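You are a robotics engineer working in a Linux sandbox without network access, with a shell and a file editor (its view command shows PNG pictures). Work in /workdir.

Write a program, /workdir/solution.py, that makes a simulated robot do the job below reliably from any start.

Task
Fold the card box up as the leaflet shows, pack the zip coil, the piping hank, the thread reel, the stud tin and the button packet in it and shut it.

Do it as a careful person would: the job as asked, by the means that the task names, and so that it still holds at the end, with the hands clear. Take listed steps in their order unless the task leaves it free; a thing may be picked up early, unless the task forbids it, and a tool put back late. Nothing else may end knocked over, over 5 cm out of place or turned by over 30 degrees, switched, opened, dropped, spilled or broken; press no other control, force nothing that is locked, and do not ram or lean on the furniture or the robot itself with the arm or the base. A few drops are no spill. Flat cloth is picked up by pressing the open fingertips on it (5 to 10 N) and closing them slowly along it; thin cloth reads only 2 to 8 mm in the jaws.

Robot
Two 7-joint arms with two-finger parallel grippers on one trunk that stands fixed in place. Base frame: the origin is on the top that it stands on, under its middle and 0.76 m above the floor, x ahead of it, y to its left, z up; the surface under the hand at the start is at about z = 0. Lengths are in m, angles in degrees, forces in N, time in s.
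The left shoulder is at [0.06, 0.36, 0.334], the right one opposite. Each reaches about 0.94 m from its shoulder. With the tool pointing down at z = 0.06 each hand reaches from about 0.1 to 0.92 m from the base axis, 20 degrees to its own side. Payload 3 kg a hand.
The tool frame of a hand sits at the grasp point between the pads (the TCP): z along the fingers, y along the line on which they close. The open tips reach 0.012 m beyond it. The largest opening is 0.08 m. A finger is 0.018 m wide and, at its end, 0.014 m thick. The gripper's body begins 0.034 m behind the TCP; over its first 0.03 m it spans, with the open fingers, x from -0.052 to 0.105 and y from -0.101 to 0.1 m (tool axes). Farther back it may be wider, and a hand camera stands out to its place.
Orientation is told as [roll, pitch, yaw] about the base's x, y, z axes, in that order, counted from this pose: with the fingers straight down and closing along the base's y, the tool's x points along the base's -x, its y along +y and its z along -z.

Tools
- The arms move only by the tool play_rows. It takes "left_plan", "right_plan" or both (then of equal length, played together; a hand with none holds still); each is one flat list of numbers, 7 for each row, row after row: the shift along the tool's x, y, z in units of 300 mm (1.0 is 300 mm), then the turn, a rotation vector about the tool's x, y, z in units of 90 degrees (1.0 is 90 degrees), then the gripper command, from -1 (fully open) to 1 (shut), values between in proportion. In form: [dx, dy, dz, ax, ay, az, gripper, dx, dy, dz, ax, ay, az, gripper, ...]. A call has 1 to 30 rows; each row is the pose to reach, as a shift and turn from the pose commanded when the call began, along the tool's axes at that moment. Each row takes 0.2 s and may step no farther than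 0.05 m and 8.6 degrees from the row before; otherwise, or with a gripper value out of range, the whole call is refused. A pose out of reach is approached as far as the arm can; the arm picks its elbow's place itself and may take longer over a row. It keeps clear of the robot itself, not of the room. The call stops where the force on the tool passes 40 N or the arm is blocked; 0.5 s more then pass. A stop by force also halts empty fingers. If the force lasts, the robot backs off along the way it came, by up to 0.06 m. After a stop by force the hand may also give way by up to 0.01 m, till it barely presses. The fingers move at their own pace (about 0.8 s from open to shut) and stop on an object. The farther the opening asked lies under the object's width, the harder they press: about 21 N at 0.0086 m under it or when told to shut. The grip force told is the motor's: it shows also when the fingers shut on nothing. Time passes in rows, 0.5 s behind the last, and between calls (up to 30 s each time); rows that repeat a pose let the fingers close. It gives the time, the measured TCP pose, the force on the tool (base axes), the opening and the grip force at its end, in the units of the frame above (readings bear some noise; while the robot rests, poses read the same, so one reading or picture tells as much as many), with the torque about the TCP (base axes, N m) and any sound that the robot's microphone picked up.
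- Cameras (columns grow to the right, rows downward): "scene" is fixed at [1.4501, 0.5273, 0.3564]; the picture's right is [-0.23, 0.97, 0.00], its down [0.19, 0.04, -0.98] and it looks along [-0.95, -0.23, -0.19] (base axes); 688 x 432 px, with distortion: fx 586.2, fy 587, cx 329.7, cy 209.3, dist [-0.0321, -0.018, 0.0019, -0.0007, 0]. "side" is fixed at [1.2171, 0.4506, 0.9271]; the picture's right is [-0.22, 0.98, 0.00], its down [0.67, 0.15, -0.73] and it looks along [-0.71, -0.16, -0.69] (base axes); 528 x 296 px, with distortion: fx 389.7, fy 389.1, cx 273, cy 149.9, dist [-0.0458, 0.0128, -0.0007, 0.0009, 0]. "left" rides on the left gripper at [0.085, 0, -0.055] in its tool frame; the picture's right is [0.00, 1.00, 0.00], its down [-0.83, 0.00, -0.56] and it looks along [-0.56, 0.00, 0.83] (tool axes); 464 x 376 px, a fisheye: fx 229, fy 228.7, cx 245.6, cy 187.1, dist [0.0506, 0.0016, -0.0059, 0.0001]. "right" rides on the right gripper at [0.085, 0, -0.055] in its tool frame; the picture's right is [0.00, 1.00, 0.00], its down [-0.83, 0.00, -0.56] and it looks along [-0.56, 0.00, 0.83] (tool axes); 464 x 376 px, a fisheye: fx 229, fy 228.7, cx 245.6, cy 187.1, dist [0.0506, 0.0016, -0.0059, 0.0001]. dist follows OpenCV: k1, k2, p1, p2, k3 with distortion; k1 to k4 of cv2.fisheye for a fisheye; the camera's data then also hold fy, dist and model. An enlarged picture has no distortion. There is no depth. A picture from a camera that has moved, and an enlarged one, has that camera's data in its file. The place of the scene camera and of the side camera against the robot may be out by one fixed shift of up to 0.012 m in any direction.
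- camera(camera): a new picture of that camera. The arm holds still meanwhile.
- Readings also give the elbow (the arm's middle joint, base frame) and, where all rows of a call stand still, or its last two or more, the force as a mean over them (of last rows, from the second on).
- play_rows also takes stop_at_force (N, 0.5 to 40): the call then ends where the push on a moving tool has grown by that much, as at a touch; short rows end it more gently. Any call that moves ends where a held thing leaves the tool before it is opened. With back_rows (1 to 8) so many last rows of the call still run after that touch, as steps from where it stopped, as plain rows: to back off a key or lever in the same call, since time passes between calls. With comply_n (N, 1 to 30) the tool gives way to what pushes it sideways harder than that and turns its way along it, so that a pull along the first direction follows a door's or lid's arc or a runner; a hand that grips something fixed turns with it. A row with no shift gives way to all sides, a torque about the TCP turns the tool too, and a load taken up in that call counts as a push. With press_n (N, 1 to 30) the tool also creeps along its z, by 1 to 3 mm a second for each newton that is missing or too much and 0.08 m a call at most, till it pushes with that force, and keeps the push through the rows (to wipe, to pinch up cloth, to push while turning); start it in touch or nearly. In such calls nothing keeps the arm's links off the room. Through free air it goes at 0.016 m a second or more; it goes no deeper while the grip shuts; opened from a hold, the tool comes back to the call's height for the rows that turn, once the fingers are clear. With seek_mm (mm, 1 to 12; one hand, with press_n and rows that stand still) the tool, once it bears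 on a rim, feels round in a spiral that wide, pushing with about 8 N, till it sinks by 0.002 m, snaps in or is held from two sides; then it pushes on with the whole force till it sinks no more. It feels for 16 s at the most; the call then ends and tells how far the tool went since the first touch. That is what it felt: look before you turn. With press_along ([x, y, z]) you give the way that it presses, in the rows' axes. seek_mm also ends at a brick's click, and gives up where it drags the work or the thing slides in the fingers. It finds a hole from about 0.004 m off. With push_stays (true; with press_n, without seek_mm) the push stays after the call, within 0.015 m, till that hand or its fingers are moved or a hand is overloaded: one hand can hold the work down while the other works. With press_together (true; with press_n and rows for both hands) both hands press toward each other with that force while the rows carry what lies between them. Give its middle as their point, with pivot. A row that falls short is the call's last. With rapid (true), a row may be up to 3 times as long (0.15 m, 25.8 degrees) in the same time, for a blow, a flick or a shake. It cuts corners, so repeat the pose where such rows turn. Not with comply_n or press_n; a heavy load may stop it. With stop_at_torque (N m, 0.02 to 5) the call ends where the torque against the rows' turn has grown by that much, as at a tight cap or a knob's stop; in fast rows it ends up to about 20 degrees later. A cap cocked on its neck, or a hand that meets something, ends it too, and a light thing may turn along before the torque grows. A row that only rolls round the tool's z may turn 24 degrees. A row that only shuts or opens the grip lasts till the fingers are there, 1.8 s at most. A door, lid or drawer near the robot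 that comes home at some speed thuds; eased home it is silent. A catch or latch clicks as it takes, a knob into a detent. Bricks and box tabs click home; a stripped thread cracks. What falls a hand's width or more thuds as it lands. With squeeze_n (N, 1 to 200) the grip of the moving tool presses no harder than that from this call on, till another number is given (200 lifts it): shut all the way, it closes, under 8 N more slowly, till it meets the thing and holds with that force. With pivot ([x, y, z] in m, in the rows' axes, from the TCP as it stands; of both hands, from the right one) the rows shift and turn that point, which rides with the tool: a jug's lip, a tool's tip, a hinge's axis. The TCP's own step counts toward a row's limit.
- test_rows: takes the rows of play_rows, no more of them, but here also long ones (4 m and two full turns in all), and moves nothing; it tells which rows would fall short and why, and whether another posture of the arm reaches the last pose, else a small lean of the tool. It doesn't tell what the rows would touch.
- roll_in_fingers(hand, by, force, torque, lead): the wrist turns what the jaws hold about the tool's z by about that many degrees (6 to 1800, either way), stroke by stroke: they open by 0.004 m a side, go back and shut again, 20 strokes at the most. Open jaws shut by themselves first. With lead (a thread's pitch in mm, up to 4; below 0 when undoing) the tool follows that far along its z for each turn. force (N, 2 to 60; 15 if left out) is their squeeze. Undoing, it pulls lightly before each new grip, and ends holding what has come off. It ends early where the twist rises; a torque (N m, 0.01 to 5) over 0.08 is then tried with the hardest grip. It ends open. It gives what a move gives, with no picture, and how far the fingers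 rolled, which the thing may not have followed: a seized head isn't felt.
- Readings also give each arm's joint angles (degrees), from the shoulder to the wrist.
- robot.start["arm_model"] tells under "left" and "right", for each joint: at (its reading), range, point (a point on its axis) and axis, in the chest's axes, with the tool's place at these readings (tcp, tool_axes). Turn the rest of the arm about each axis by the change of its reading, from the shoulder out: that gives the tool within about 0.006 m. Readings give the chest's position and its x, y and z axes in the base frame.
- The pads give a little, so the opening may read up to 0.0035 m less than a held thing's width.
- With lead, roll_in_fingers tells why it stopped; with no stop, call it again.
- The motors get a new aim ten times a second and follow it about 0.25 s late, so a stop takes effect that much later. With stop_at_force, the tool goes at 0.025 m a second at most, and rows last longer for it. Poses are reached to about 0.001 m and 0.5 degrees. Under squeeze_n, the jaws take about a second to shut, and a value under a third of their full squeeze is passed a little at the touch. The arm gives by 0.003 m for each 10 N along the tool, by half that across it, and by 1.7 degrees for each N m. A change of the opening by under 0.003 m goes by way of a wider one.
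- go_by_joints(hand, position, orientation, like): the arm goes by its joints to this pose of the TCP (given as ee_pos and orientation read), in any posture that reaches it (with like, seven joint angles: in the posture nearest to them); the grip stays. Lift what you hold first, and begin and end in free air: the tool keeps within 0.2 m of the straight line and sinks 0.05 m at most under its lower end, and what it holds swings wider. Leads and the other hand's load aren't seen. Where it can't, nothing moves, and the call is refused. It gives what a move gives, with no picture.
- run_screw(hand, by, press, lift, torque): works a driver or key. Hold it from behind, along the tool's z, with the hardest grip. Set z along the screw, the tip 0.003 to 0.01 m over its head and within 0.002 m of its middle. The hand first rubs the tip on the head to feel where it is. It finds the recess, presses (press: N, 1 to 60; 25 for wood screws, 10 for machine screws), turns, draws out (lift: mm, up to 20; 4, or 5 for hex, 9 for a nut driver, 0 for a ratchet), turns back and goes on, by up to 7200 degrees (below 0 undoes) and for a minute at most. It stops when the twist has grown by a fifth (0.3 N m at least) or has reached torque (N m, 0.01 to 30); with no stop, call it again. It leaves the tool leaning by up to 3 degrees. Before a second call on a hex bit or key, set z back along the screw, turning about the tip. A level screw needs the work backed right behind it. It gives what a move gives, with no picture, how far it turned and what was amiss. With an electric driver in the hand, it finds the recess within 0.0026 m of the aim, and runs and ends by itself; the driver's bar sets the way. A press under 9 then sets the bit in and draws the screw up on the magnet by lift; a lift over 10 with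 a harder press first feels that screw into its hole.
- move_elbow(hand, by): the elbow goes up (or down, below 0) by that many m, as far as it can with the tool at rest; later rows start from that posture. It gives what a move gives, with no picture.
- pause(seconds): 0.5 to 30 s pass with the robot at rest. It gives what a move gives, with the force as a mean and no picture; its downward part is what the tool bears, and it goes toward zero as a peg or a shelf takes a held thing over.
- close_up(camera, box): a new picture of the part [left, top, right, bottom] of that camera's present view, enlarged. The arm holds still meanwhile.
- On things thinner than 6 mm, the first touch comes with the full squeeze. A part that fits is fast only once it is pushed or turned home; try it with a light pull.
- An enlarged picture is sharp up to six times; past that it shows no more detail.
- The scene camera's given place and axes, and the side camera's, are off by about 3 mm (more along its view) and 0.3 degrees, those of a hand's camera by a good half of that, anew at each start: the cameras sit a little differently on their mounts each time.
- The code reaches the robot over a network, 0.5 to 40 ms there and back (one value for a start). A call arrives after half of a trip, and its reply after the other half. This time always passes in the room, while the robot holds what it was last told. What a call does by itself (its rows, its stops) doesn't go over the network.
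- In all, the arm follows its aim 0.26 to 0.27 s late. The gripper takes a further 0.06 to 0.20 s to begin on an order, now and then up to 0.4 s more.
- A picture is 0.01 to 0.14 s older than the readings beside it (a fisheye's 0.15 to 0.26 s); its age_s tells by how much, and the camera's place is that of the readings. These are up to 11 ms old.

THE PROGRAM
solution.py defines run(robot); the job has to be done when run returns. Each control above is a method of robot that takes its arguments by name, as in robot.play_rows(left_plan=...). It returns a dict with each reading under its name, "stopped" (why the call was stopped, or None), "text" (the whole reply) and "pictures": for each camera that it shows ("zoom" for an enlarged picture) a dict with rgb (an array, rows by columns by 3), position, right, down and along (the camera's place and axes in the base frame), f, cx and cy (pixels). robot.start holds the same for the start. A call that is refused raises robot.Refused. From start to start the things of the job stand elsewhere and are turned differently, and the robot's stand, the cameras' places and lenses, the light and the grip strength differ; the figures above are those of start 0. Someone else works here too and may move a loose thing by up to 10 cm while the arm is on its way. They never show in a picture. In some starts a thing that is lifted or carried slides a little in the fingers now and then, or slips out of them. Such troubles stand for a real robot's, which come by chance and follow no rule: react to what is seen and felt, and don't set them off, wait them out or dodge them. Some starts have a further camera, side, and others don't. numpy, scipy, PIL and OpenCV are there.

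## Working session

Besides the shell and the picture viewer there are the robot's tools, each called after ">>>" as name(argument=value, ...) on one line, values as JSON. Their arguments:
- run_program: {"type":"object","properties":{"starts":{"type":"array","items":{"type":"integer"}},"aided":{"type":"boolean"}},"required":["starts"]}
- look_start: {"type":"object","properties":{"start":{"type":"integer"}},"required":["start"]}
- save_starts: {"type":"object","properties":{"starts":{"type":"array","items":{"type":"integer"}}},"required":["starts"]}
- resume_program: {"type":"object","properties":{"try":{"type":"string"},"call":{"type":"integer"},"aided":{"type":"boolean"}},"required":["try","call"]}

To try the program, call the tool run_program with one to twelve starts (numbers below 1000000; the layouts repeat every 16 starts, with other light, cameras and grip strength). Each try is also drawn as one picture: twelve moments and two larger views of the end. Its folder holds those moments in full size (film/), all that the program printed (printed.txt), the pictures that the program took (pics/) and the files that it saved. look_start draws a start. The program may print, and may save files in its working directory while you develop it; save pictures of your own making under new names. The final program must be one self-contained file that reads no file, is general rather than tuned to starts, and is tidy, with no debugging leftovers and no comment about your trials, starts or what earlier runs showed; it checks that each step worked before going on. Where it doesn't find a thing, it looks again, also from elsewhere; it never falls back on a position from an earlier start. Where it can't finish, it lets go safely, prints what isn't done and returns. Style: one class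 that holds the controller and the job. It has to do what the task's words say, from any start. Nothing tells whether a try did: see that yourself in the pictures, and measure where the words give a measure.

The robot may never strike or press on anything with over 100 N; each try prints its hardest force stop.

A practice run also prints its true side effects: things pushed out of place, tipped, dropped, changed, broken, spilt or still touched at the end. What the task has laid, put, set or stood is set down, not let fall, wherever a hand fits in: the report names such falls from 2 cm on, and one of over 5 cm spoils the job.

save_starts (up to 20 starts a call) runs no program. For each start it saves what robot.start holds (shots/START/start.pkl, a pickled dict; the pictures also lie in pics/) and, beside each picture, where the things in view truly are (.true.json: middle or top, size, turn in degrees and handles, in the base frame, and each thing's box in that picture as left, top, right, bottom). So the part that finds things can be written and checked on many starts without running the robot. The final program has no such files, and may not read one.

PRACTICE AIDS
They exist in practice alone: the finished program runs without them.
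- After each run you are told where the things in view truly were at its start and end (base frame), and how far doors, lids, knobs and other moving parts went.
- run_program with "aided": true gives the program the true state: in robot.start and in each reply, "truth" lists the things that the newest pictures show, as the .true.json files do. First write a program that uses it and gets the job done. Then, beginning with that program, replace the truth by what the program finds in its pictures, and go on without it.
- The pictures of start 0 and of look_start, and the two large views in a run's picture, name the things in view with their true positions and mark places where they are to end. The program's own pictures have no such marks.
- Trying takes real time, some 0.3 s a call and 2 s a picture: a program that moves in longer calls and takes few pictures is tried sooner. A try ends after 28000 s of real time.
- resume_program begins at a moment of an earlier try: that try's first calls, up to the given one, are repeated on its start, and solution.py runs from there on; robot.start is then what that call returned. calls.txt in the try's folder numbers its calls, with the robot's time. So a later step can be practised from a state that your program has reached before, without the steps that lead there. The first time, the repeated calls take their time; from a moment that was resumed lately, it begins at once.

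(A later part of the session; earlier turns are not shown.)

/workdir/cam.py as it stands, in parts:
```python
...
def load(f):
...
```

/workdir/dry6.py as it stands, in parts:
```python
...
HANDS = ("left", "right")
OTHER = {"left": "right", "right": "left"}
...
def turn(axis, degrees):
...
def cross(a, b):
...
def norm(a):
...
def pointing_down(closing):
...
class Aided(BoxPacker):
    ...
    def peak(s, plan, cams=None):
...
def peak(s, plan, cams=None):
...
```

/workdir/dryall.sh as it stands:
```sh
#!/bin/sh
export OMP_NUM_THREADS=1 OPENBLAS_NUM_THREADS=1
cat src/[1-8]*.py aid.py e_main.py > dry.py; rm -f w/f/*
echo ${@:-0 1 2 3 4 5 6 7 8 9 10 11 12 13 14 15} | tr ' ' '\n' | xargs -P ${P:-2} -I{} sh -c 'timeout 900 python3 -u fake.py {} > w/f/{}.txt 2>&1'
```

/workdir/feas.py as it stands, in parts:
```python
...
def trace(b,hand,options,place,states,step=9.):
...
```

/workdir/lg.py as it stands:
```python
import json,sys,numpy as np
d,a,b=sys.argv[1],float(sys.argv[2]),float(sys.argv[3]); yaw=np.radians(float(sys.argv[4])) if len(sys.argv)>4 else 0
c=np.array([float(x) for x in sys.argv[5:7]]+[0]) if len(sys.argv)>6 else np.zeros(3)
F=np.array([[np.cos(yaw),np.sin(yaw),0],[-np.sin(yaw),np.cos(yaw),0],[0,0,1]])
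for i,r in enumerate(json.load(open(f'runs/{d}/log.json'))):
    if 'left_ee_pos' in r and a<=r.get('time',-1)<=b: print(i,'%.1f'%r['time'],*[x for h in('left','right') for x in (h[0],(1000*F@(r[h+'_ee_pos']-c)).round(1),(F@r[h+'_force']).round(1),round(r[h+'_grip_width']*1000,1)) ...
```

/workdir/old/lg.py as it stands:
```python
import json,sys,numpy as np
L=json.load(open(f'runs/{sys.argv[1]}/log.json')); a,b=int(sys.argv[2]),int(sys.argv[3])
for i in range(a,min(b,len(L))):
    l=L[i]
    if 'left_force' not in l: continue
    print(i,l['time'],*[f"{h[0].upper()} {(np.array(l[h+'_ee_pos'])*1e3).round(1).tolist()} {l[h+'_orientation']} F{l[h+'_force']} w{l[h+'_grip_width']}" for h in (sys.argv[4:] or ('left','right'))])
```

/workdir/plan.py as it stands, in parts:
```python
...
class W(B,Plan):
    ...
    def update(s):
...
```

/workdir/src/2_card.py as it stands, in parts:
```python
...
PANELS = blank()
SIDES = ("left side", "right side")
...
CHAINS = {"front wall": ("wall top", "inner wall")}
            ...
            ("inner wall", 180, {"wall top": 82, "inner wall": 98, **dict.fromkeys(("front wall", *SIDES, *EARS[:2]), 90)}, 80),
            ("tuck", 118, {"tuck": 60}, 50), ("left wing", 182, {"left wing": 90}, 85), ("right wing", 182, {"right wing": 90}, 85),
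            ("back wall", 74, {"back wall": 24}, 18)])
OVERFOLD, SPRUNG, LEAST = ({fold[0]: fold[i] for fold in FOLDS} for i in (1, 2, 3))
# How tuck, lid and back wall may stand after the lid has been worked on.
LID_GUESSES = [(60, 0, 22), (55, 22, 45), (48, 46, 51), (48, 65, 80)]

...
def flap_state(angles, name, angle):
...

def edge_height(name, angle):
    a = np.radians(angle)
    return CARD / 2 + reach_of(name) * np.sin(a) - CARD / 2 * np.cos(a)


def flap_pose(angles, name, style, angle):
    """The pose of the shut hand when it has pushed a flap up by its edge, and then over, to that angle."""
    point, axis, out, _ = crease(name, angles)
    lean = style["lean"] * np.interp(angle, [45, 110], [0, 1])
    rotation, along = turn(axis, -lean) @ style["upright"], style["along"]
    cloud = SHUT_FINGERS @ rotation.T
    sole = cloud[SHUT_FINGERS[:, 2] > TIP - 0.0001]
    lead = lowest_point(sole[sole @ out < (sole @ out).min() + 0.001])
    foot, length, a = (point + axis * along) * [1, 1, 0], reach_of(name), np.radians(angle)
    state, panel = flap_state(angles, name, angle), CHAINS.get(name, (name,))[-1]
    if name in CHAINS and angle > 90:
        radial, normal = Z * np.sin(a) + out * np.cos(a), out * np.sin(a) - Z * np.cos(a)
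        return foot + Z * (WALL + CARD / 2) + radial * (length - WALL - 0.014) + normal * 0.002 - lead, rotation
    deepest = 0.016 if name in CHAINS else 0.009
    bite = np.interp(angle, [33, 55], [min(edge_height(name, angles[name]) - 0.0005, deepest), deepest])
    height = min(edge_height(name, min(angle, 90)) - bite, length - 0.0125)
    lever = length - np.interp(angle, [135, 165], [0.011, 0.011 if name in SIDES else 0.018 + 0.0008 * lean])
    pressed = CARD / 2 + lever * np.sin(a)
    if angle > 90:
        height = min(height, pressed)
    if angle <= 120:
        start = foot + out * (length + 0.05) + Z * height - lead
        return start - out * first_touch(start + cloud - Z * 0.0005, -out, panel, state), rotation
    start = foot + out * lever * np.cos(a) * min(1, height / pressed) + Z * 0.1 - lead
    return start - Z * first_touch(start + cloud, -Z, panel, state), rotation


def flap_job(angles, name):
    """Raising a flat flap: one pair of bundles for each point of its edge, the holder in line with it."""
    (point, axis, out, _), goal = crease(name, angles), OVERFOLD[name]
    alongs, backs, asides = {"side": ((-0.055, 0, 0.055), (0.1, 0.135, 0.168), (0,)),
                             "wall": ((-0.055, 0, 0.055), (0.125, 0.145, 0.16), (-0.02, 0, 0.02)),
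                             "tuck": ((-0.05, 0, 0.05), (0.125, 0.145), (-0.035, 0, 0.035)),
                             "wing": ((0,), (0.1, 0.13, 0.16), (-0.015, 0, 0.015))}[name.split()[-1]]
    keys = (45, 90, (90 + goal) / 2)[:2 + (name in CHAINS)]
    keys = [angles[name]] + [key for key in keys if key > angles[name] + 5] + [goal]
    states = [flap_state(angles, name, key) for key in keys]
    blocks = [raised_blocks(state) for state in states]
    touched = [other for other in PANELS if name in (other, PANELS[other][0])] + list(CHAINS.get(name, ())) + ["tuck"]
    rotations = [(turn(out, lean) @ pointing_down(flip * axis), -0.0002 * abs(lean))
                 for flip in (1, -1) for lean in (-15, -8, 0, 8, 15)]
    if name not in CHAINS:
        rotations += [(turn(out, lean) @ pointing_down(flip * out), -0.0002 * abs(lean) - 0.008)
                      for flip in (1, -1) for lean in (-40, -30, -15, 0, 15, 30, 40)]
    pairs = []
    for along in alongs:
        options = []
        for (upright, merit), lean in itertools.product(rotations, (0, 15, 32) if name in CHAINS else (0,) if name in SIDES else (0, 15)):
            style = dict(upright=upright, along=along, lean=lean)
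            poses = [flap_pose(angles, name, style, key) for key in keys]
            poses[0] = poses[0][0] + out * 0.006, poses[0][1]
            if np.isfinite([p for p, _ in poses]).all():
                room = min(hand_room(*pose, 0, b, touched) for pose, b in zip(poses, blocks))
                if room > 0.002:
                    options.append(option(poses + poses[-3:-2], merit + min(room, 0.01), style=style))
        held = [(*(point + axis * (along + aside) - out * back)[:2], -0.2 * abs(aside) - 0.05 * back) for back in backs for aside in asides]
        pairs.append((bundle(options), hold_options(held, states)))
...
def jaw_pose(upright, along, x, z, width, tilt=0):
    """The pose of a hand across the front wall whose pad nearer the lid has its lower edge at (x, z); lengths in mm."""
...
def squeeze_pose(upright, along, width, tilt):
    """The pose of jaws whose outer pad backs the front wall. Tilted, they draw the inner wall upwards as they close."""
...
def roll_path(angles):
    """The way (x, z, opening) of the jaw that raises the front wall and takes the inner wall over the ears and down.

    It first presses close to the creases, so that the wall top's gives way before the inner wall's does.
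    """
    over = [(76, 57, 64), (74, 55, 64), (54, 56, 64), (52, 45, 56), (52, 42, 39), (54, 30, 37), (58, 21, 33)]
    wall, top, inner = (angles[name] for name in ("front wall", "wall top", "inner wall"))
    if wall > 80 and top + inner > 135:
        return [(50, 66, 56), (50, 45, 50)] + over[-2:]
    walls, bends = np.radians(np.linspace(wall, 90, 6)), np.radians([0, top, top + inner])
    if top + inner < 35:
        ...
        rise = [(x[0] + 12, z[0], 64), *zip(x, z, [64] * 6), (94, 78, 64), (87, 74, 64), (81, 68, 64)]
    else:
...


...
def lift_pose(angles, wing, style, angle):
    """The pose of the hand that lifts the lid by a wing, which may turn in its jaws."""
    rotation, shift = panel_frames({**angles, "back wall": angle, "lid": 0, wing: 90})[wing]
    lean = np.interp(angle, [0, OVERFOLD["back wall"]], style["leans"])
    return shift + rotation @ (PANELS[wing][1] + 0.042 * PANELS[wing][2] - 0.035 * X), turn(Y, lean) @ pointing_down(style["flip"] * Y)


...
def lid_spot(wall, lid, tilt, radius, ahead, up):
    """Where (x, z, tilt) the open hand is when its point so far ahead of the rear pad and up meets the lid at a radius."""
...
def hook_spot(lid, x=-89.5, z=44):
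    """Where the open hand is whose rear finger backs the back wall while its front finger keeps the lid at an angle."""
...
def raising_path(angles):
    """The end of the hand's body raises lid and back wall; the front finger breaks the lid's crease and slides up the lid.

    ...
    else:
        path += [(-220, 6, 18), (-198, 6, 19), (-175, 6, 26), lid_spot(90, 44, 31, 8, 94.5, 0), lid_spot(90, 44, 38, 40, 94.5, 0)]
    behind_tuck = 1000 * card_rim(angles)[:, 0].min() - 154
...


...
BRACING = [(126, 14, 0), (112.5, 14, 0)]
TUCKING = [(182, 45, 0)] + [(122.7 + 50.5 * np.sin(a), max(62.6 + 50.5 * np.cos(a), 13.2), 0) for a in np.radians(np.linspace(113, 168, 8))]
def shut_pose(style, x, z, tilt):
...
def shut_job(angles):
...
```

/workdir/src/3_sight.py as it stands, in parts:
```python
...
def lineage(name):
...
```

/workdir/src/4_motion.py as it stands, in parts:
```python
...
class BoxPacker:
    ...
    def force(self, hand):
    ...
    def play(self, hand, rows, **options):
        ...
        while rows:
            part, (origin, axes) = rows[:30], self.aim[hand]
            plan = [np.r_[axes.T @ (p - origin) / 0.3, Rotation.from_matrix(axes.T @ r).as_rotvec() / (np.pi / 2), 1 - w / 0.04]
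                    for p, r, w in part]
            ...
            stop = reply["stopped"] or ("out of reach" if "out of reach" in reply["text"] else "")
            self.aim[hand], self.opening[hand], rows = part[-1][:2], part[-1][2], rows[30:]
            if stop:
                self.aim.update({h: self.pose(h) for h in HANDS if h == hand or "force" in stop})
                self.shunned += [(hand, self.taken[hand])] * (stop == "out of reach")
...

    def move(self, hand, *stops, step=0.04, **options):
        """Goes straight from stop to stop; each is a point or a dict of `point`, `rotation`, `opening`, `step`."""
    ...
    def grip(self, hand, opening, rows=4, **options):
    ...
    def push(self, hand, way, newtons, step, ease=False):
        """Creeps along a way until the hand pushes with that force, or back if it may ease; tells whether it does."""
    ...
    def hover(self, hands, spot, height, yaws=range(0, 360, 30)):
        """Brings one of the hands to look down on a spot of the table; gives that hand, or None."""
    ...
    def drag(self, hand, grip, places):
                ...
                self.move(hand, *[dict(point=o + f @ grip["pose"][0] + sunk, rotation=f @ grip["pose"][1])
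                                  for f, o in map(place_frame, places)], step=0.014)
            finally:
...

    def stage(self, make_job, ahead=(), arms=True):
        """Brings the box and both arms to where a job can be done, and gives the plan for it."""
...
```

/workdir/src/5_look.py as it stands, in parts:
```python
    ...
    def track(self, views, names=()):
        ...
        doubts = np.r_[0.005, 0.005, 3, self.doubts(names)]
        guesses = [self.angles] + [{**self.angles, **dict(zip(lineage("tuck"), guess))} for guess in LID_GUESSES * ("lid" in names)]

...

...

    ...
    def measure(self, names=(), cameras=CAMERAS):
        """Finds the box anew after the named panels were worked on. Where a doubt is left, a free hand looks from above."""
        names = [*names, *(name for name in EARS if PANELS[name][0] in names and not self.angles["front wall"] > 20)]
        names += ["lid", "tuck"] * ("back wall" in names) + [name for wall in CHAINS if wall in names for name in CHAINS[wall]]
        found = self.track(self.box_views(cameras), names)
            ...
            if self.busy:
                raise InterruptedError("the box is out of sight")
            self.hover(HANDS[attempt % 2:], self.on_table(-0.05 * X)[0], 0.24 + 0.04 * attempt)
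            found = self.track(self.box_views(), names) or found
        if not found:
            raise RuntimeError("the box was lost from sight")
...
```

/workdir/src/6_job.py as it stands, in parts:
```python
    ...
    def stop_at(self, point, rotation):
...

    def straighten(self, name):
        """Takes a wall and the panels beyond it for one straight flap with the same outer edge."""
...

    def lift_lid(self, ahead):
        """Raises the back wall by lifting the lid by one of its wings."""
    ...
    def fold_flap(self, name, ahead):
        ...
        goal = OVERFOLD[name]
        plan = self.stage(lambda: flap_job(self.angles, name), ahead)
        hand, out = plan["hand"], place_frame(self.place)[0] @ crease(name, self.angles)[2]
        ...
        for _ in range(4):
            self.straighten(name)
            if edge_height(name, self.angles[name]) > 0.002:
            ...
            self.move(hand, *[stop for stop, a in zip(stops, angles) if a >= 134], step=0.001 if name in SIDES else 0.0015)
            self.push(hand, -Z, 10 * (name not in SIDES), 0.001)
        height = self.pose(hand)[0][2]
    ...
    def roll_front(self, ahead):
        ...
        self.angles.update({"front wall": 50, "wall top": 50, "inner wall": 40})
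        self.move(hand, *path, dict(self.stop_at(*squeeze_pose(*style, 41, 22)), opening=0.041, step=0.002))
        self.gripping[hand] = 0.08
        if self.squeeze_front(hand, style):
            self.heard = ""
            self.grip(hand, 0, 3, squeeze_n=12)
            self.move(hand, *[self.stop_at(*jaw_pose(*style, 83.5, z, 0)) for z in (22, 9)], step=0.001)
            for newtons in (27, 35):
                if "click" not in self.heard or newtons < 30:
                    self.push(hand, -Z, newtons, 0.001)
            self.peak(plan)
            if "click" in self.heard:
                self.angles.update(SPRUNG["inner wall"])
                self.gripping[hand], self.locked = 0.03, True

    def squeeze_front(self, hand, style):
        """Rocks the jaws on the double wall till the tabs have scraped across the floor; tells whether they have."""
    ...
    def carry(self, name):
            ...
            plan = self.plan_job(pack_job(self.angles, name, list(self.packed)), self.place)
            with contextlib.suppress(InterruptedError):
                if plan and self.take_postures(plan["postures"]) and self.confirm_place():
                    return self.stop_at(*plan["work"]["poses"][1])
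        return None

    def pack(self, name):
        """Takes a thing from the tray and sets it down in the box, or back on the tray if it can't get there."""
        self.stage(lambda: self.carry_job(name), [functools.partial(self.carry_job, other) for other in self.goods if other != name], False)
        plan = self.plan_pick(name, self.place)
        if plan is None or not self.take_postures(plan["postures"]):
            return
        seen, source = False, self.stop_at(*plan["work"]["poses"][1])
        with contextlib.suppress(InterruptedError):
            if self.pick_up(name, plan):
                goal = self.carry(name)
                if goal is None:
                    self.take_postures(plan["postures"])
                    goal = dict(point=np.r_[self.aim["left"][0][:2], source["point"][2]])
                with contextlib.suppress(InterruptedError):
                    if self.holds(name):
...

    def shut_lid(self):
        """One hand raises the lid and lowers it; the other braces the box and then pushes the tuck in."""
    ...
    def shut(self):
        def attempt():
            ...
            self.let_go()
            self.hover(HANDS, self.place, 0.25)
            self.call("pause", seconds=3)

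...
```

View /workdir/w/m.png

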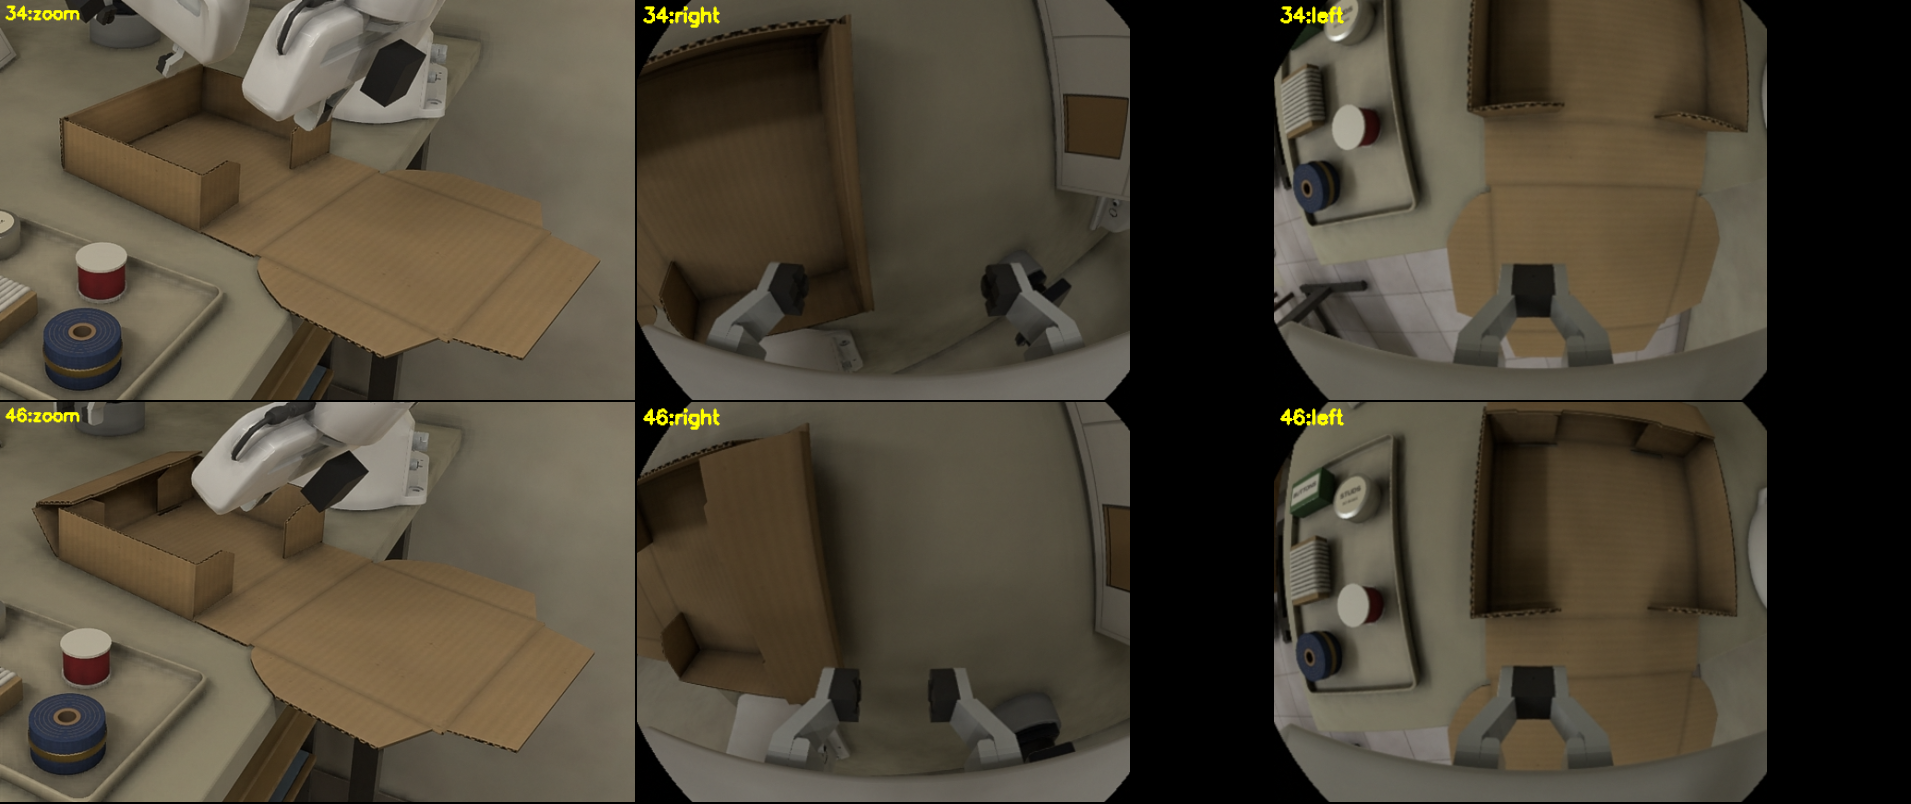

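```bash
cd /workdir && sed -n '/^def fit_card/,/^def search/p' src/3_sight.py; python3 lg.py 076_start66 985 1002 240.16 0.314 0.283 | cut -c1-150;  python3 lg.py 076_start76 1000 1025 233.9 0.352 0.275 | cut -c1-150
```

```text
def fit_card(views, state, doubts, mounts, play, windows, without=False):
    """Moves the card's state and the cameras' mounting errors till the edges lie on those in the pictures.

    `doubts` and the covariance `play` tell how far these may be off, `windows` how far away an edge is sought in each round.
    Gives both, their covariance, how many points of the edges are in view and how many of them are borne out.
    """
    size, prior, firmness = len(state), np.r_[state, mounts.ravel()], np.linalg.inv(linalg.block_diag(np.diag(doubts ** 2), play))
    chosen, now = np.flatnonzero(~(TURNS_WITH & without).any(1)[EDGE_PANEL]), prior.copy()
    for window in windows:
        rotations, shifts = poses = card_poses(now[None, :size])
        pivots, axes = shifts[0] + dot(rotations[0], CREASES[:, None, 0]), dot(rotations[0], CREASES[:, None, 1])
        offsets = np.linspace(-2.2, 2.2, 2 * int(2.2 * window / 0.0007) + 1) * window
        rows, misses, weights, support = [], [], [], np.zeros(2)
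        for view in views:
            at = size + 6 * CAMERAS.index(view["camera"])
            view = mounted(view, now[at:at + 6])
            _, edge, evidence, points, side = edge_evidence(view, poses, chosen, offsets)
            share = np.maximum(evidence, 0) ** 2 * np.exp(-(offsets / window) ** 2 / 2)
            share = np.maximum(share - 0.3 * share.max(1, keepdims=True), 0) + 1e-9
            miss = share @ offsets / share.sum(1)
            scatter = share @ offsets ** 2 / share.sum(1) - miss ** 2
            row, rays = np.zeros((len(edge), len(now))), points - view["origin"]
            row[:, :2], row[:, at:at + 3], row[:, at + 3:at + 6] = side[:, :2], -side @ view["axes"], cross(side, rays) @ view["axes"]
            row[:, 2:size] = np.radians(dot(cross(axes, points[:, None] - pivots), side[:, None])) * TURNS_WITH[EDGE_PANEL[edge]]
            rows, misses = rows + [row], misses + [miss]
            weights.append(0.3 * np.maximum(evidence.max(1), 0) ** 2 / (scatter + 0.0005 ** 2 + (0.6 * norm(rays) / view["f"]) ** 2))
            support += evidence.any(1).sum(), evidence[:, np.abs(offsets) < window].max(1).sum()
        rows, misses, weights, step = np.vstack(rows), np.concatenate(misses), np.concatenate(weights), np.zeros(len(now))
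        for scale in (1.5, 0.8, 0.5):
            weighted = rows.T * weights / (1 + ((misses - rows @ step) / (scale * window)) ** 2)
            covariance = np.linalg.inv(weighted @ rows + firmness)
            step = covariance @ (weighted @ misses + firmness @ (prior - now))
        now += step
    return now[:size], now[size:].reshape(-1, 6), covariance, support


def match_card(views, state, doubts, mounts, play):
    """Fits the panels whose angles are known, seeks the others one by one, and fits them all."""
    state = fit_card(views, state, np.minimum(doubts, 3), mounts, play, (0.007, 0.004, 0.002), doubts[2:] > 10)[0]
    for i, name in enumerate(ORDER[1:], 3):
        if doubts[i] > 1:
            state[i] = scan_panel(views, state, name, doubts[i])
    return fit_card(views, state, np.minimum(doubts, 12), mounts, play, (0.003, 0.002, 0.0012, 0.0012))


def overlap(views, points, places):
    """How well the points of a card at each of the places fall on card in the pictures."""
    points, score = placed(points, places), 0
    for view in views:
        values = sample(view, project(view, points))
        score += np.where(values[..., 3] > norm(points - view["origin"]), cardness(values) - 0.75, 0).mean(1)
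    return score


def card_surface(angles):
    """Points on the panels, most of them a little inside their edges."""
    rotations, shifts = card_poses(np.array([[0, 0, 0] + [angles[name] for name in ORDER[1:]]]))
    inside = EDGE_FRAME[::3, :, 0] - EDGE_FRAME[::3, :, 2] * np.resize([0.004, 0.004, 0.014], len(EDGE_FRAME[::3]))[:, None]
    return shifts[0, EDGE_PANEL[::3]] + dot(rotations[0, EDGE_PANEL[::3]], inside[:, None])


# Colours as they differ from the flat card's, and how much they vary.
PAINTS = {"card": (0, 0, 0, 0.4, 0.14, 0.1), "table": (0.1, -0.29, -0.02, 0.4, 0.07, 0.04), "paper": (0.35, -0.39, -0.09, 0.4, 0.08, 0.04),
          "white": (0.56, -0.41, -0.09, 0.18, 0.065, 0.08), "cream": (0.5, -0.33, -0.05, 0.15, 0.075, 0.08),
          "letters": (0.2, -0.335, -0.05, 0.13, 0.075, 0.08),
          "cord": (0.39, -0.41, -0.1, 0.4, 0.07, 0.08), "steel": (-0.05, -0.33, -0.05, 0.35, 0.08, 0.08),
          "red": (-1.1, 0.48, -1, 0.6, 0.35, 0.45), "blue": (-0.45, -0.88, -0.28, 0.5, 0.22, 0.2),
          "green": (-0.6, -0.38, 0.55, 0.8, 0.22, 0.3), "brown": (-0.1, -0.05, -0.03, 0.6, 0.14, 0.12)}
ROOM_TINT = np.array([0.14, -0.315, -0.045])


def ring(radius, z, count=16):
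    around = np.linspace(0, 2 * np.pi, count, endpoint=False)
    return np.c_[radius * np.cos(around), radius * np.sin(around), np.full(count, z)]


def frame_points(x, y, z, step=8):
    """Points round a rectangle of those half sizes."""
    corners = np.c_[rectangle(-x, x, -y, y), [z] * 4]
    return np.vstack([np.linspace(a, b, int(norm(b - a) / step) + 1, endpoint=False) for a, b in zip(corners, np.roll(corners, -1, 0))])


def grid_points(xs, ys, z):
    return np.array([(x, y, z) for x in xs for y in ys], float)


def painted(*parts, distrust=0.6, shade=0.35):
    """A pattern to look for. Each part has points (mm), their paint and a weight, negative where that paint must not be.

    `distrust` is how much such points count against the pattern while they are out of sight. The whole may be lighter or
    darker by up to `shade`, which is judged by the first part.
    """
    points, paints, weights = (np.concatenate(column) for column in zip(*[
        (points / 1000, np.tile(PAINTS[paint], (len(points), 1)), np.full(len(points), weight / len(points))) for points, paint, weight in parts]))
    return points, paints, weights, distrust * (weights < 0), len(parts[0][0]), shade


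def likeness(views, pattern, places):
    """How well the views show a pattern at each of the places: about 1 at best."""
    (points, paints, weights, unseen, first, shade), score = pattern, 0
    points = placed(points, places)
    for view in views:
        values = sample(view, project(view, points))
        shown, misfit = values[..., 3] > norm(points - view["origin"]), values[..., :3] - paints[:, :3]
        misfit[..., 0] -= np.clip((misfit[..., 0] * shown)[:, :first].mean(1, keepdims=True), -shade, shade)
        misfit /= paints[:, 3:]
        score += np.where(shown, np.exp(-dot(misfit, misfit) / 2), unseen) @ weights
    return score / len(views)


def seek(views, pattern, centre, spread, count=600):
    """The place within centre ± spread where a pattern shows best, and how well; a wide range of yaws is tried in sectors."""
    score, sectors = functools.partial(likeness, views, pattern), int(spread[2] // 20) + 1
    found = [search(score, centre + Z * spread[2] * ((2 * i + 1) / sectors - 1), spread / np.array([1, 1, sectors]), count, 5)
             for i in range(sectors)]
    return search(score, max(found, key=lambda f: f[1])[0], np.minimum(spread, (0.012, 0.012, 6)), 200)


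def blank_pattern():
    rim, outward = 1000 * EDGE_FRAME[EDGE_CUT][::2, :, 0], EDGE_FRAME[EDGE_CUT][::2, :, 2]
    depths = np.resize([4, 12, 30], len(rim))[:, None]
    return painted((rim - depths * outward, "card", 1), (rim + depths * outward, "card", -1), distrust=0.1, shade=0)


def leaflet_pattern():
    """The leaflet's margins, from the middle of its foot; it leans back by 30 degrees, and the table shows in front of it."""
    def sheet(across, up):
        return grid_points(across, up, 0) @ turn(X, 60).T

    across, up = np.linspace(-200, 200, 15), np.linspace(20, 280, 8)
    return painted((sheet(across, (4, 14)), "paper", 0.5), (sheet((-206, -196, 196, 206), up), "paper", 0.3),
                   (sheet(across[::2], up), "paper", 0.2), (grid_points(across, (-6, -16, -40), 0), "paper", -0.5),
                   (sheet((-230, -216, 216, 230), up[:5]), "paper", -0.3), distrust=0.1, shade=0)


BLANK, LEAFLET = blank_pattern(), leaflet_pattern()
TABLE_EDGE = painted((grid_points(range(-200, 201, 20), (-3, -8, -16), 0), "table", 1),
                     (grid_points(range(-200, 201, 20), (3, 8, 16), 0), "table", -1), distrust=0.05, shade=0)
LETTERING, FLANK = np.r_[ring(3, 26, 6), ring(6, 26, 10), ring(9, 26, 14)], np.r_[ring(17, 22), ring(17, 12)]
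# The things stand with the line on which the jaws close along y.
LOOKS = {"thread reel": painted((ring(16, 32), "white", 0.4), (ring(7, 32, 8), "white", 0.3), (ring(22, 32), "white", -0.7),
                                (LETTERING + 6 * Z, "letters", -0.4), (FLANK, "red", 0.9)),
         "stud tin": painted((ring(17.5, 26), "cream", 0.5), (ring(12, 26), "cream", 0.2), (LETTERING, "letters", 0.7),
                             (ring(17.5, 26), "letters", -0.7), (ring(23, 26), "steel", 0.25), (ring(22, 26), "cream", -0.2),
                             (np.r_[ring(28, 26), ring(32, 26)], "cream", -1), (FLANK - 6 * Z, "red", -0.7)),
         "zip coil": painted((np.r_[ring(22.5, 30), ring(13, 30)], "blue", 0.8), (ring(6.5, 30, 8), "brown", 0.3), (ring(28, 30), "blue", -0.5)),
         "button packet": painted((frame_points(10, 22.5, 28), "white", 0.4), (grid_points((-18, -15, 15, 18), range(-24, 25, 8), 28), "green", 0.6),
                                  (frame_points(23, 30.5, 28), "green", -0.3), (frame_points(26, 33, 28), "white", -0.45)),
         "piping hank": painted((np.r_[frame_points(25, 22, 28, 3), grid_points(range(-18, 19, 3), (0,), 28)], "cord", 0.7),
                                (grid_points((-30.5, 30.5), range(-21, 22, 6), 25), "brown", 0.5),
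                                (frame_points(37, 29, 27), "brown", -0.2), (frame_points(31, 30, 28), "cord", -0.4))}
TRAY_RIM = frame_points(78, 133, 12, 11) / 1000


def rim_contrast(views, places):
    """How much the tray's rim at each of the places stands out from the shade on either side of it."""
    points, score = placed(np.vstack([TRAY_RIM + k * np.sign(TRAY_RIM) * (np.abs(TRAY_RIM) > [0.0779, 0.1329, 1]) - abs(k) * Z
                                      for k in (0, 0.004, -0.004)]), places), 0
    for view in views:
        top, outer, inner = np.split(sample(view, project(view, points)), 3, 1)
        score += (np.clip(top - outer, 0, 0.3) + np.clip(top - inner, 0, 0.3))[..., 0].mean(1)
    return score
638 986.9 l [-137.5    0.5   89.4] [-1.3 -1.4 -0.5] 79.4 r [153.    0.6  26.9] [ 0.6  0.1 -0.2] 80.0
641 993.5 l [-174.3    0.6   30.3] [ 0.3 -1.1 -0.1] 79.5 r [153.    0.6  27. ] [-0.1  0.4 -0.7] 79.9
642 999.2 l [-125.1    0.9   60.3] [-6.1 -0.  -0.4] 78.4 r [161.2   0.9  24.5] [5.3 0.5 1.9] 79.0
643 1000.5 l [-123.6    1.2   59.3] [-1.2  0.3 -0.6] 79.1 r [159.1   1.4 116.2] [ 1.5 -0.3 -2.2] 79.7
644 1001.6 l [-122.3    1.2  115.2] [-0.2 -0.2  1. ] 79.6 r [158.5   1.1 117.2] [ 0.1 -1.7  0.4] 79.9
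682 1005.4 l [-176.8    0.6   30.2] [-0.1  0.   0. ] 80.0 r [151.8  -0.3  26.7] [0.1 0.5 0.3] 79.7
683 1011.0 l [-127.8    0.3   59.6] [-5.3  0.2 -0.6] 79.5 r [159.2   0.6  24.6] [4.7 0.1 1.9] 78.9
684 1012.3 l [-126.3    0.5   59.1] [-1.7  0.5 -1.2] 79.8 r [156.5   1.6 114.8] [ 2.5  0.7 -1.2] 79.4
685 1013.5 l [-125.     0.7  114. ] [ 0.5 -0.6  0.1] 80.0 r [155.6   1.6 115.7] [ 0.3 -1.1  0.4] 79.8
686 1016.0 l [-1.100e+00  2.000e-01  2.502e+02] [ 0.1 -0.6  0.6] 80.0 r [156.2   1.4 115.3] [ 0.5 -0.1  0.2] 79.8
687 1019.5 l [ -1.3   0.3 250.3] [-0.3  0.1  0.4] 80.0 r [156.2   1.4 115.2] [-0.2  0.1  0.4] 79.8
691 1022.9 l [-207.7    1.3  175.3] [-1.4 -0.8  1. ] 80.0 r [156.    1.4 115.3] [-1.  -0.1  0.4] 79.8
692 1023.8 l [-207.7    1.3  175.7] [-0.8  0.3 -0.4] 80.0 r [182.1 -18.3 115.6] [ 0.4 -0.6 -0.2] 79.8
```

```bash
cd /workdir && python3 - <<'EOF'
def sub(f,a,b):
    s=open('src/'+f).read(); assert s.count(a)==1,(f,a,s.count(a)); open('src/'+f,'w').write(s.replace(a,b))
# wings
sub('2_card.py','0.018 + 0.0008 * lean','0.018 - 0.0006 * lean')
sub('2_card.py','{"left wing": 90}, 85), ("right wing", 182, {"right wing": 90}, 85)','{"left wing": 92}, 89), ("right wing", 182, {"right wing": 92}, 89)')
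sub('6_job.py','self.push(hand, -Z, 10 * (name not in SIDES), 0.001)','self.push(hand, -Z, 15 * (name not in SIDES), 0.001)')
sub('2_card.py','''"lid": 0, wing: 90})[wing]
    lean = np.interp(angle, [0, OVERFOLD["back wall"]], style["leans"])
    return shift + rotation @ (PANELS[wing][1] + 0.042 * PANELS[wing][2] - 0.035 * X), turn(Y, lean) @ pointing_down(style["flip"] * Y)''',
'''"lid": 0, wing: 92})[wing]
    lean = turn(rotation @ cross(PANELS[wing][2], Z), 2) @ turn(Y, np.interp(angle, [0, OVERFOLD["back wall"]], style["leans"]))
    return shift + rotation @ (PANELS[wing][1] + 0.042 * PANELS[wing][2] - 0.035 * X), lean @ pointing_down(style["flip"] * Y)''')
# guesses
sub('2_card.py','''# How tuck, lid and back wall may stand after the lid has been worked on.
LID_GUESSES = [(60, 0, 22), (55, 22, 45), (48, 46, 51), (48, 65, 80)]''',
'''# How a panel and those that it hangs on may stand after it has been worked on.
GUESSES = {"tuck": [(60, 0, 22), (55, 20, 42), (52, 24, 70), (48, 46, 51), (48, 65, 80)], "inner wall": [(0, 33, 2), (60, 54, 52), (108, 70, 90)]}''')
sub('5_look.py','''dict(zip(lineage("tuck"), guess))} for guess in LID_GUESSES * ("lid" in names)]''','''dict(zip(lineage(name), guess))} for name in names for guess in GUESSES.get(name, ())]''')
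sub('5_look.py','''[name for wall in CHAINS if wall in names for name in CHAINS[wall]]''','''[name for wall in CHAINS if wall in names for name in CHAINS[wall] if name not in names]''')
sub('5_look.py','''                raise InterruptedError("the box is out of sight")
''','''                raise InterruptedError("the box is out of sight")
            if not found and self.angles["back wall"] > 10 and "back wall" not in names:
                return self.measure([*names, "back wall"])
''')
# front wall retry
sub('2_card.py','lean = style["lean"] * np.interp(angle, [45, 110], [0, 1])','lean = style["lean"] * np.interp(angle, [45, 110], [style["scoop"], 1])')
sub('2_card.py','''    pairs = []
    for along in alongs:
        options = []
        for (upright, merit), lean in itertools.product(rotations, (0, 15, 32) if name in CHAINS else (0,) if name in SIDES else (0, 15)):
            style = dict(upright=upright, along=along, lean=lean)''','''    pairs, scoop = [], int(name in CHAINS and angles[name] > 13)
    leans = (26, 35) if scoop else (0, 15, 32) if name in CHAINS else (0,) if name in SIDES else (0, 15)
    for along in alongs:
        options = []
        for (upright, merit), lean in itertools.product(rotations, leans):
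            style = dict(upright=upright, along=along, lean=lean, scoop=scoop)''')
sub('2_card.py','''    """Raising a flat flap: one pair of bundles for each point of its edge, the holder in line with it."""''',
'''    """Raising a flat flap: one pair of bundles for each point of its edge, the holder in line with it.

    Where the wall top has given way instead of the front wall, the fingers lean and scoop under the raised edge.
    """''')
sub('2_card.py','''def edge_height(name, angle):''','''def straightened(angles, name):
    """Takes a wall and the panels beyond it for one straight flap with the same outer edge."""
    bend = 0.52 * angles["wall top"] + 0.46 * angles["inner wall"]
    return flap_state(angles, name, angles[name] + bend * (name in CHAINS))


def edge_height(name, angle):''')
s=open('src/6_job.py').read(); a=s.index('    def straighten('); b=s.index('    def lift_lid('); open('src/6_job.py','w').write(s[:a]+s[b:])
sub('6_job.py','self.straighten(name)','self.angles = straightened(self.angles, name)')
sub('6_job.py','flap_job(self.angles, name), ahead)','flap_job(straightened(self.angles, name), name), ahead)')
# roll
sub('2_card.py','''    if wall > 80 and top + inner > 135:
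        return [(50, 66, 56), (50, 45, 50)] + over[-2:]
''','''    if top + inner > 85:
        return [(52, 70, 80), (52, 28, 80)] + [(x, 28 - x / 8, 90 - x) for x in range(10, 59, 8)]
''')
sub('2_card.py','''inner wall's does.
''','''inner wall's does. Once both
    have given way, the open jaws straddle the walls, set the outer one upright and close.
''')
sub('6_job.py','''        self.move(hand, *path, dict(self.stop_at(*squeeze_pose(*style, 41, 22)), opening=0.041, step=0.002))
        self.gripping[hand] = 0.08
        if self.squeeze_front(hand, style):
            self.heard = ""
            self.grip(hand, 0, 3, squeeze_n=12)
            self.move(hand, *[self.stop_at(*jaw_pose(*style, 83.5, z, 0)) for z in (22, 9)], step=0.001)
            for newtons in (27, 35):
                if "click" not in self.heard or newtons < 30:
                    self.push(hand, -Z, newtons, 0.001)
            self.peak(plan)
            if "click" in self.heard:
                self.angles.update(SPRUNG["inner wall"])
                self.gripping[hand], self.locked = 0.03, True
''','''        with contextlib.suppress(InterruptedError):
            self.move(hand, *path, dict(self.stop_at(*squeeze_pose(*style, 41, 22)), opening=0.041, step=0.002))
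            if self.squeeze_front(hand, style):
                self.press_tabs(hand, style)
        self.gripping[hand] = 0.03 if self.locked else 0.08

    def press_tabs(self, hand, style):
        """Presses the double wall down and listens for the tabs' click."""
        self.heard = ""
        with contextlib.suppress(InterruptedError):
            self.grip(hand, 0, 3, squeeze_n=12)
            self.move(hand, *[self.stop_at(*jaw_pose(*style, 83.5, z, 0)) for z in (22, 9)], step=0.001)
            self.push(hand, -Z, 27, 0.001)
            if "click" not in self.heard:
                self.push(hand, -Z, 35, 0.001)
        if "click" in self.heard:
            self.angles.update(SPRUNG["inner wall"])
            self.locked = True
''')
# rows
sub('4_motion.py','''            part, (origin, axes) = rows[:30], self.aim[hand]
''','''            origin, axes = self.aim[hand]
            part = list(itertools.takewhile(lambda row: np.trace(axes.T @ row[1]) > -0.9, rows[:30]))
''')
sub('4_motion.py','part[-1][2], rows[30:]','part[-1][2], rows[len(part):]')
sub('4_motion.py','if h == hand or "force" in stop}','if h == hand or "force" in stop or "left the tool" in stop}')
# shut
sub('2_card.py','''(-175, 6, 26), lid_spot(90, 44, 31, 8, 94.5, 0), lid_spot(90, 44, 38, 40, 94.5, 0)]''',
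'''(-176, 6, 26)]
        path += [lid_spot(88, min(angles["lid"] + 7 + radius / 5, 44), tilt, radius, 94.5, 0) for radius, tilt in ((0, 30), (20, 34), (55, 42))]''')
EOF
grep -n "def lineage" -A4 src/3_sight.py; python3 - <<'EOF'
import json,numpy as np,re,glob
for d in sorted(glob.glob('/workdir/runs/076_*'))+sorted(glob.glob('/workdir/runs/074_*')):
    L=json.load(open(d+'/log.json'))
    for m in re.finditer(r'STOP #(\d+) stopped in row (\d+) \((\w+) hand\): the (\w+)',open(d+'/out.txt').read()):
        i=int(m[1]); h=m[3]; o='left' if h=='right' else 'right'
        if i<70 or m[4]=='held': print(d[-11:],i,m[2],h[0],m[4],'|',*[(round(L[k][h+'_grip_width']*1000,1),round(L[k][h+'_ee_pos'][2]*1000,1),L[k][h+'_force'],round(L[k][o+'_force'][2])) for k in (i-1,i)],np.round(L[i][h+'_orientation']))
EOF
```

```text
78:def lineage(name):
79-    return [] if name is None else [name] + lineage(PANELS[name][0])
80-
81-
82-def panel_borders():
076_start67 26 7 r held | (74.3, 16.2, [-0.4, -0.9, 5.9], -1) (68.3, 18.1, [0.1, -0.5, 2.4], 0) [ -0.  33. 168.]
076_start67 41 2 r force | (74.3, 16.2, [-0.7, 0.9, 5.9], 0) (74.3, 16.0, [0.1, -1.0, 0.9], -1) [ -0.  33. 173.]
076_start68 28 7 r held | (74.3, 16.1, [-1.9, -1.2, 4.9], 1) (66.2, 18.0, [-0.3, -0.4, 2.3], 1) [  0.  33. 179.]
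076_start68 42 5 r held | (74.3, 16.1, [-0.7, 0.6, 5.2], 1) (65.7, 18.1, [-0.4, -0.6, 2.5], 1) [  0.  33. 163.]
076_start68 57 8 r held | (74.4, 15.7, [-0.7, -2.1, 4.2], 0) (66.6, 18.1, [0.0, -0.1, 1.1], 0) [  0.  33. 144.]
076_start73 26 7 r force | (74.2, 16.6, [1.2, 0.3, 5.4], 0) (66.0, 18.3, [0.4, -0.3, -0.2], 0) [  0. -33. 156.]
076_start73 39 7 r force | (79.8, 114.9, [-0.6, -0.4, 0.1], 30) (0.0, 12.4, [-0.2, -0.6, 0.4], 3) [ 0.  0. 69.]
076_start73 289 4 r held | (32.9, 30.9, [-1.6, 1.1, 1.6], 22) (22.9, 32.2, [0.1, 0.9, -0.1], 2) [ 22.   0. 168.]Traceback (most recent call last):
  File "<stdin>", line 6, in <module>
KeyError: 'left_grip_width'
```

```bash
cd /workdir && python3 - <<'EOF'
def sub(f,a,b):
    s=open('src/'+f).read(); assert s.count(a)==1,(f,a,s.count(a)); open('src/'+f,'w').write(s.replace(a,b))
sub('2_card.py','''        return [(52, 70, 80), (52, 28, 80)] + [(x''','''        rear = np.clip(23 + 53 * np.cos(np.radians(wall)), 30, 62)
        return [(rear, 70, 80), (rear, 28, 80)] + [(x''')
sub('4_motion.py','for f, o in map(place_frame, places)], step=0.014)','for f, o in map(place_frame, places)], step=0.008 if "floor" in grip["panels"] else 0.014)')
s=open('src/6_job.py').read(); a=s.index('    def shut_lid('); b=s.index('    # ---',a)
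s=s[:a]+'''    def shut_move(self, plan, part, spots, step, **options):
        """Takes the hand that does the "work" on the lid, or the one that has to "hold", through spots."""
        hand = plan["hand"] if part == "work" else OTHER[plan["hand"]]
        self.move(hand, *[self.stop_at(*shut_pose(plan[part]["style"], *spot)) for spot in spots], step=step, **options)

    def shut_lid(self):
        """One hand raises the lid and lowers it, or backs out if it jams; the other one braces the box."""
        plan = self.stage(lambda: shut_job(self.angles))
        self.busy += [plan["hand"], OTHER[plan["hand"]]]
        path, go = raising_path(self.angles), functools.partial(self.shut_move, plan)
        for hand in HANDS:
            self.move(hand, dict(opening=0.08), squeeze_n=200)
        go("hold", BRACING[:1], 0.025)
        go("hold", BRACING[1:], 0.004)
        go("work", path[:1], 0.025)
        go("work", path[1:12], 0.008)
        go("work", path[12:20], 0.012)
        self.angles.update({"back wall": 40, "lid": 18})
        try:
            go("work", path[20:], 0.003, stop_at_force=25)
            self.peak(plan)
            if norm(self.force(plan["hand"])) > 14:
                raise InterruptedError("a wing sits on a wall")
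            self.lower_lid(plan)
        except InterruptedError:
            go("work", path[19::-1], 0.01)

    def lower_lid(self, plan):
        """Lowers the lid while the other hand keeps the tuck behind the inner wall, and presses it home."""
        hand, go = plan["hand"], functools.partial(self.shut_move, plan)
        go("hold", [(TUCKING[0][0], *BRACING[0][1:]), TUCKING[0]], 0.015)
        go("work", [hook_spot(lid) for lid in (54, 60, 65)], 0.004)
        self.peak(plan)
        go("hold", TUCKING[1:], 0.005)
        for lid, ease in ((72, 0), (77, 0), (81, 3), (84, 6), (86, 9), (88, 13)):
            go("hold", [(TUCKING[-1][0] + ease, *TUCKING[-1][1:])], 0.001)
            go("work", [hook_spot(lid)], 0.001)
            print('   tuck', lid, self.force(hand), self.force(OTHER[hand]))
        go("hold", [(TUCKING[0][0] - 15, *TUCKING[-1][1:])], 0.01)
        go("work", [hook_spot(90, -91)], 0.001)
        self.push(hand, -Z, 16, 0.001)
        self.peak(plan)
        self.angles.update({"back wall": 88, "lid": 93, "tuck": 86})
        self.move(hand, self.aim[hand][0] + self.aim[hand][1] @ Z * -0.02, step=0.003)

'''+s[b:]
open('src/6_job.py','w').write(s)
sub('6_job.py','''            self.hover(HANDS, self.place, 0.25)
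            self.call''','''            if self.angles["lid"] > 80:
                self.hover(HANDS, self.place, 0.25)
            self.call''')
EOF
(P=2 timeout 550 ./dryall.sh 0 1 2 3 4 5 7 8 9 10 11 12 13 14 15 > /dev/null 2>&1 &)
python3 lg.py 076_start66 948 956 240 0.33 0.311 | cut -c1-120;  python3 lg.py 076_start76 958 967 234 0.375 0.311 | cut -c1-120; python3 - <<'EOF'
import json,numpy as np,cv2
c=json.load(open('/workdir/shots/6/pics/000_scene.json')); print({k:v for k,v in c.items()})
for u,v in ((2,284),(160,352),(330,425),(470,431),(620,232)):
    d=np.array(c['along'])+np.array(c['right'])*(u-c['cx'])/c['f']+np.array(c['down'])*(v-c['cy'])/c['f']; p=np.array(c['position']); print((p-d*p[2]/d[2]).round(3))
EOF
```

```text
611 948.7 l [-136.3    0.6   89.5] [-1.8 -0.3  0.4] 79.4 r [153.6   0.7  26.9] [0.7 0.  0.4] 80.0
614 954.7 l [-78.8   1.9  86.5] [-1.4  0.5  0.4] 79.5 r [157.8   0.5  26.3] [2.8 1.  0.2] 79.7
615 956.0 l [-79.4   1.6  87.6] [-2.2 -1.5  3.8] 79.8 r [157.1   1.  115.7] [1.9 0.7 0.1] 80.0
652 958.1 l [-134.5   -0.6   89.7] [-0.4 -0.6  0.3] 80.0 r [156.9   2.4  25.3] [ 0.1  1.4 -0.2] 79.4
655 963.9 l [-77.4   0.4  85.5] [-3.2 -0.4 -0.7] 79.5 r [160.7   2.8  24.9] [ 2.7 -0.4  1.4] 79.4
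656 965.2 l [-77.1   0.3  86.2] [-0.8 -0.6  1.6] 80.0 r [161.1   2.5 113.1] [0.2 0.2 0.1] 79.7
657 966.2 l [-77.2   0.6 116.8] [-1.   0.7 -1. ] 79.9 r [160.7   2.3 112.7] [ 1.2 -0.1 -0.2] 79.7
{'position': [0.9905, 0.6795, 0.3253], 'right': [-0.5735, 0.8192, 0.0], 'down': [0.192, 0.1344, -0.9721], 'along': [-0.7964, -0.5575, -0.2344], 'f': 586.2, 'cx': 329.7, 'cy': 209.3, 'fy': 587.0, 'dist': [-0.0321, -0.018, 0.0019, -0.0007, 0], 'model': 'radial', 'age_s': 0.02}
[ 0.581 -0.227  0.   ]
[0.587 0.153 0.   ]
[0.592 0.401 0.   ]
[0.525 0.512 0.   ]
[-0.293  0.504  0.   ]
```

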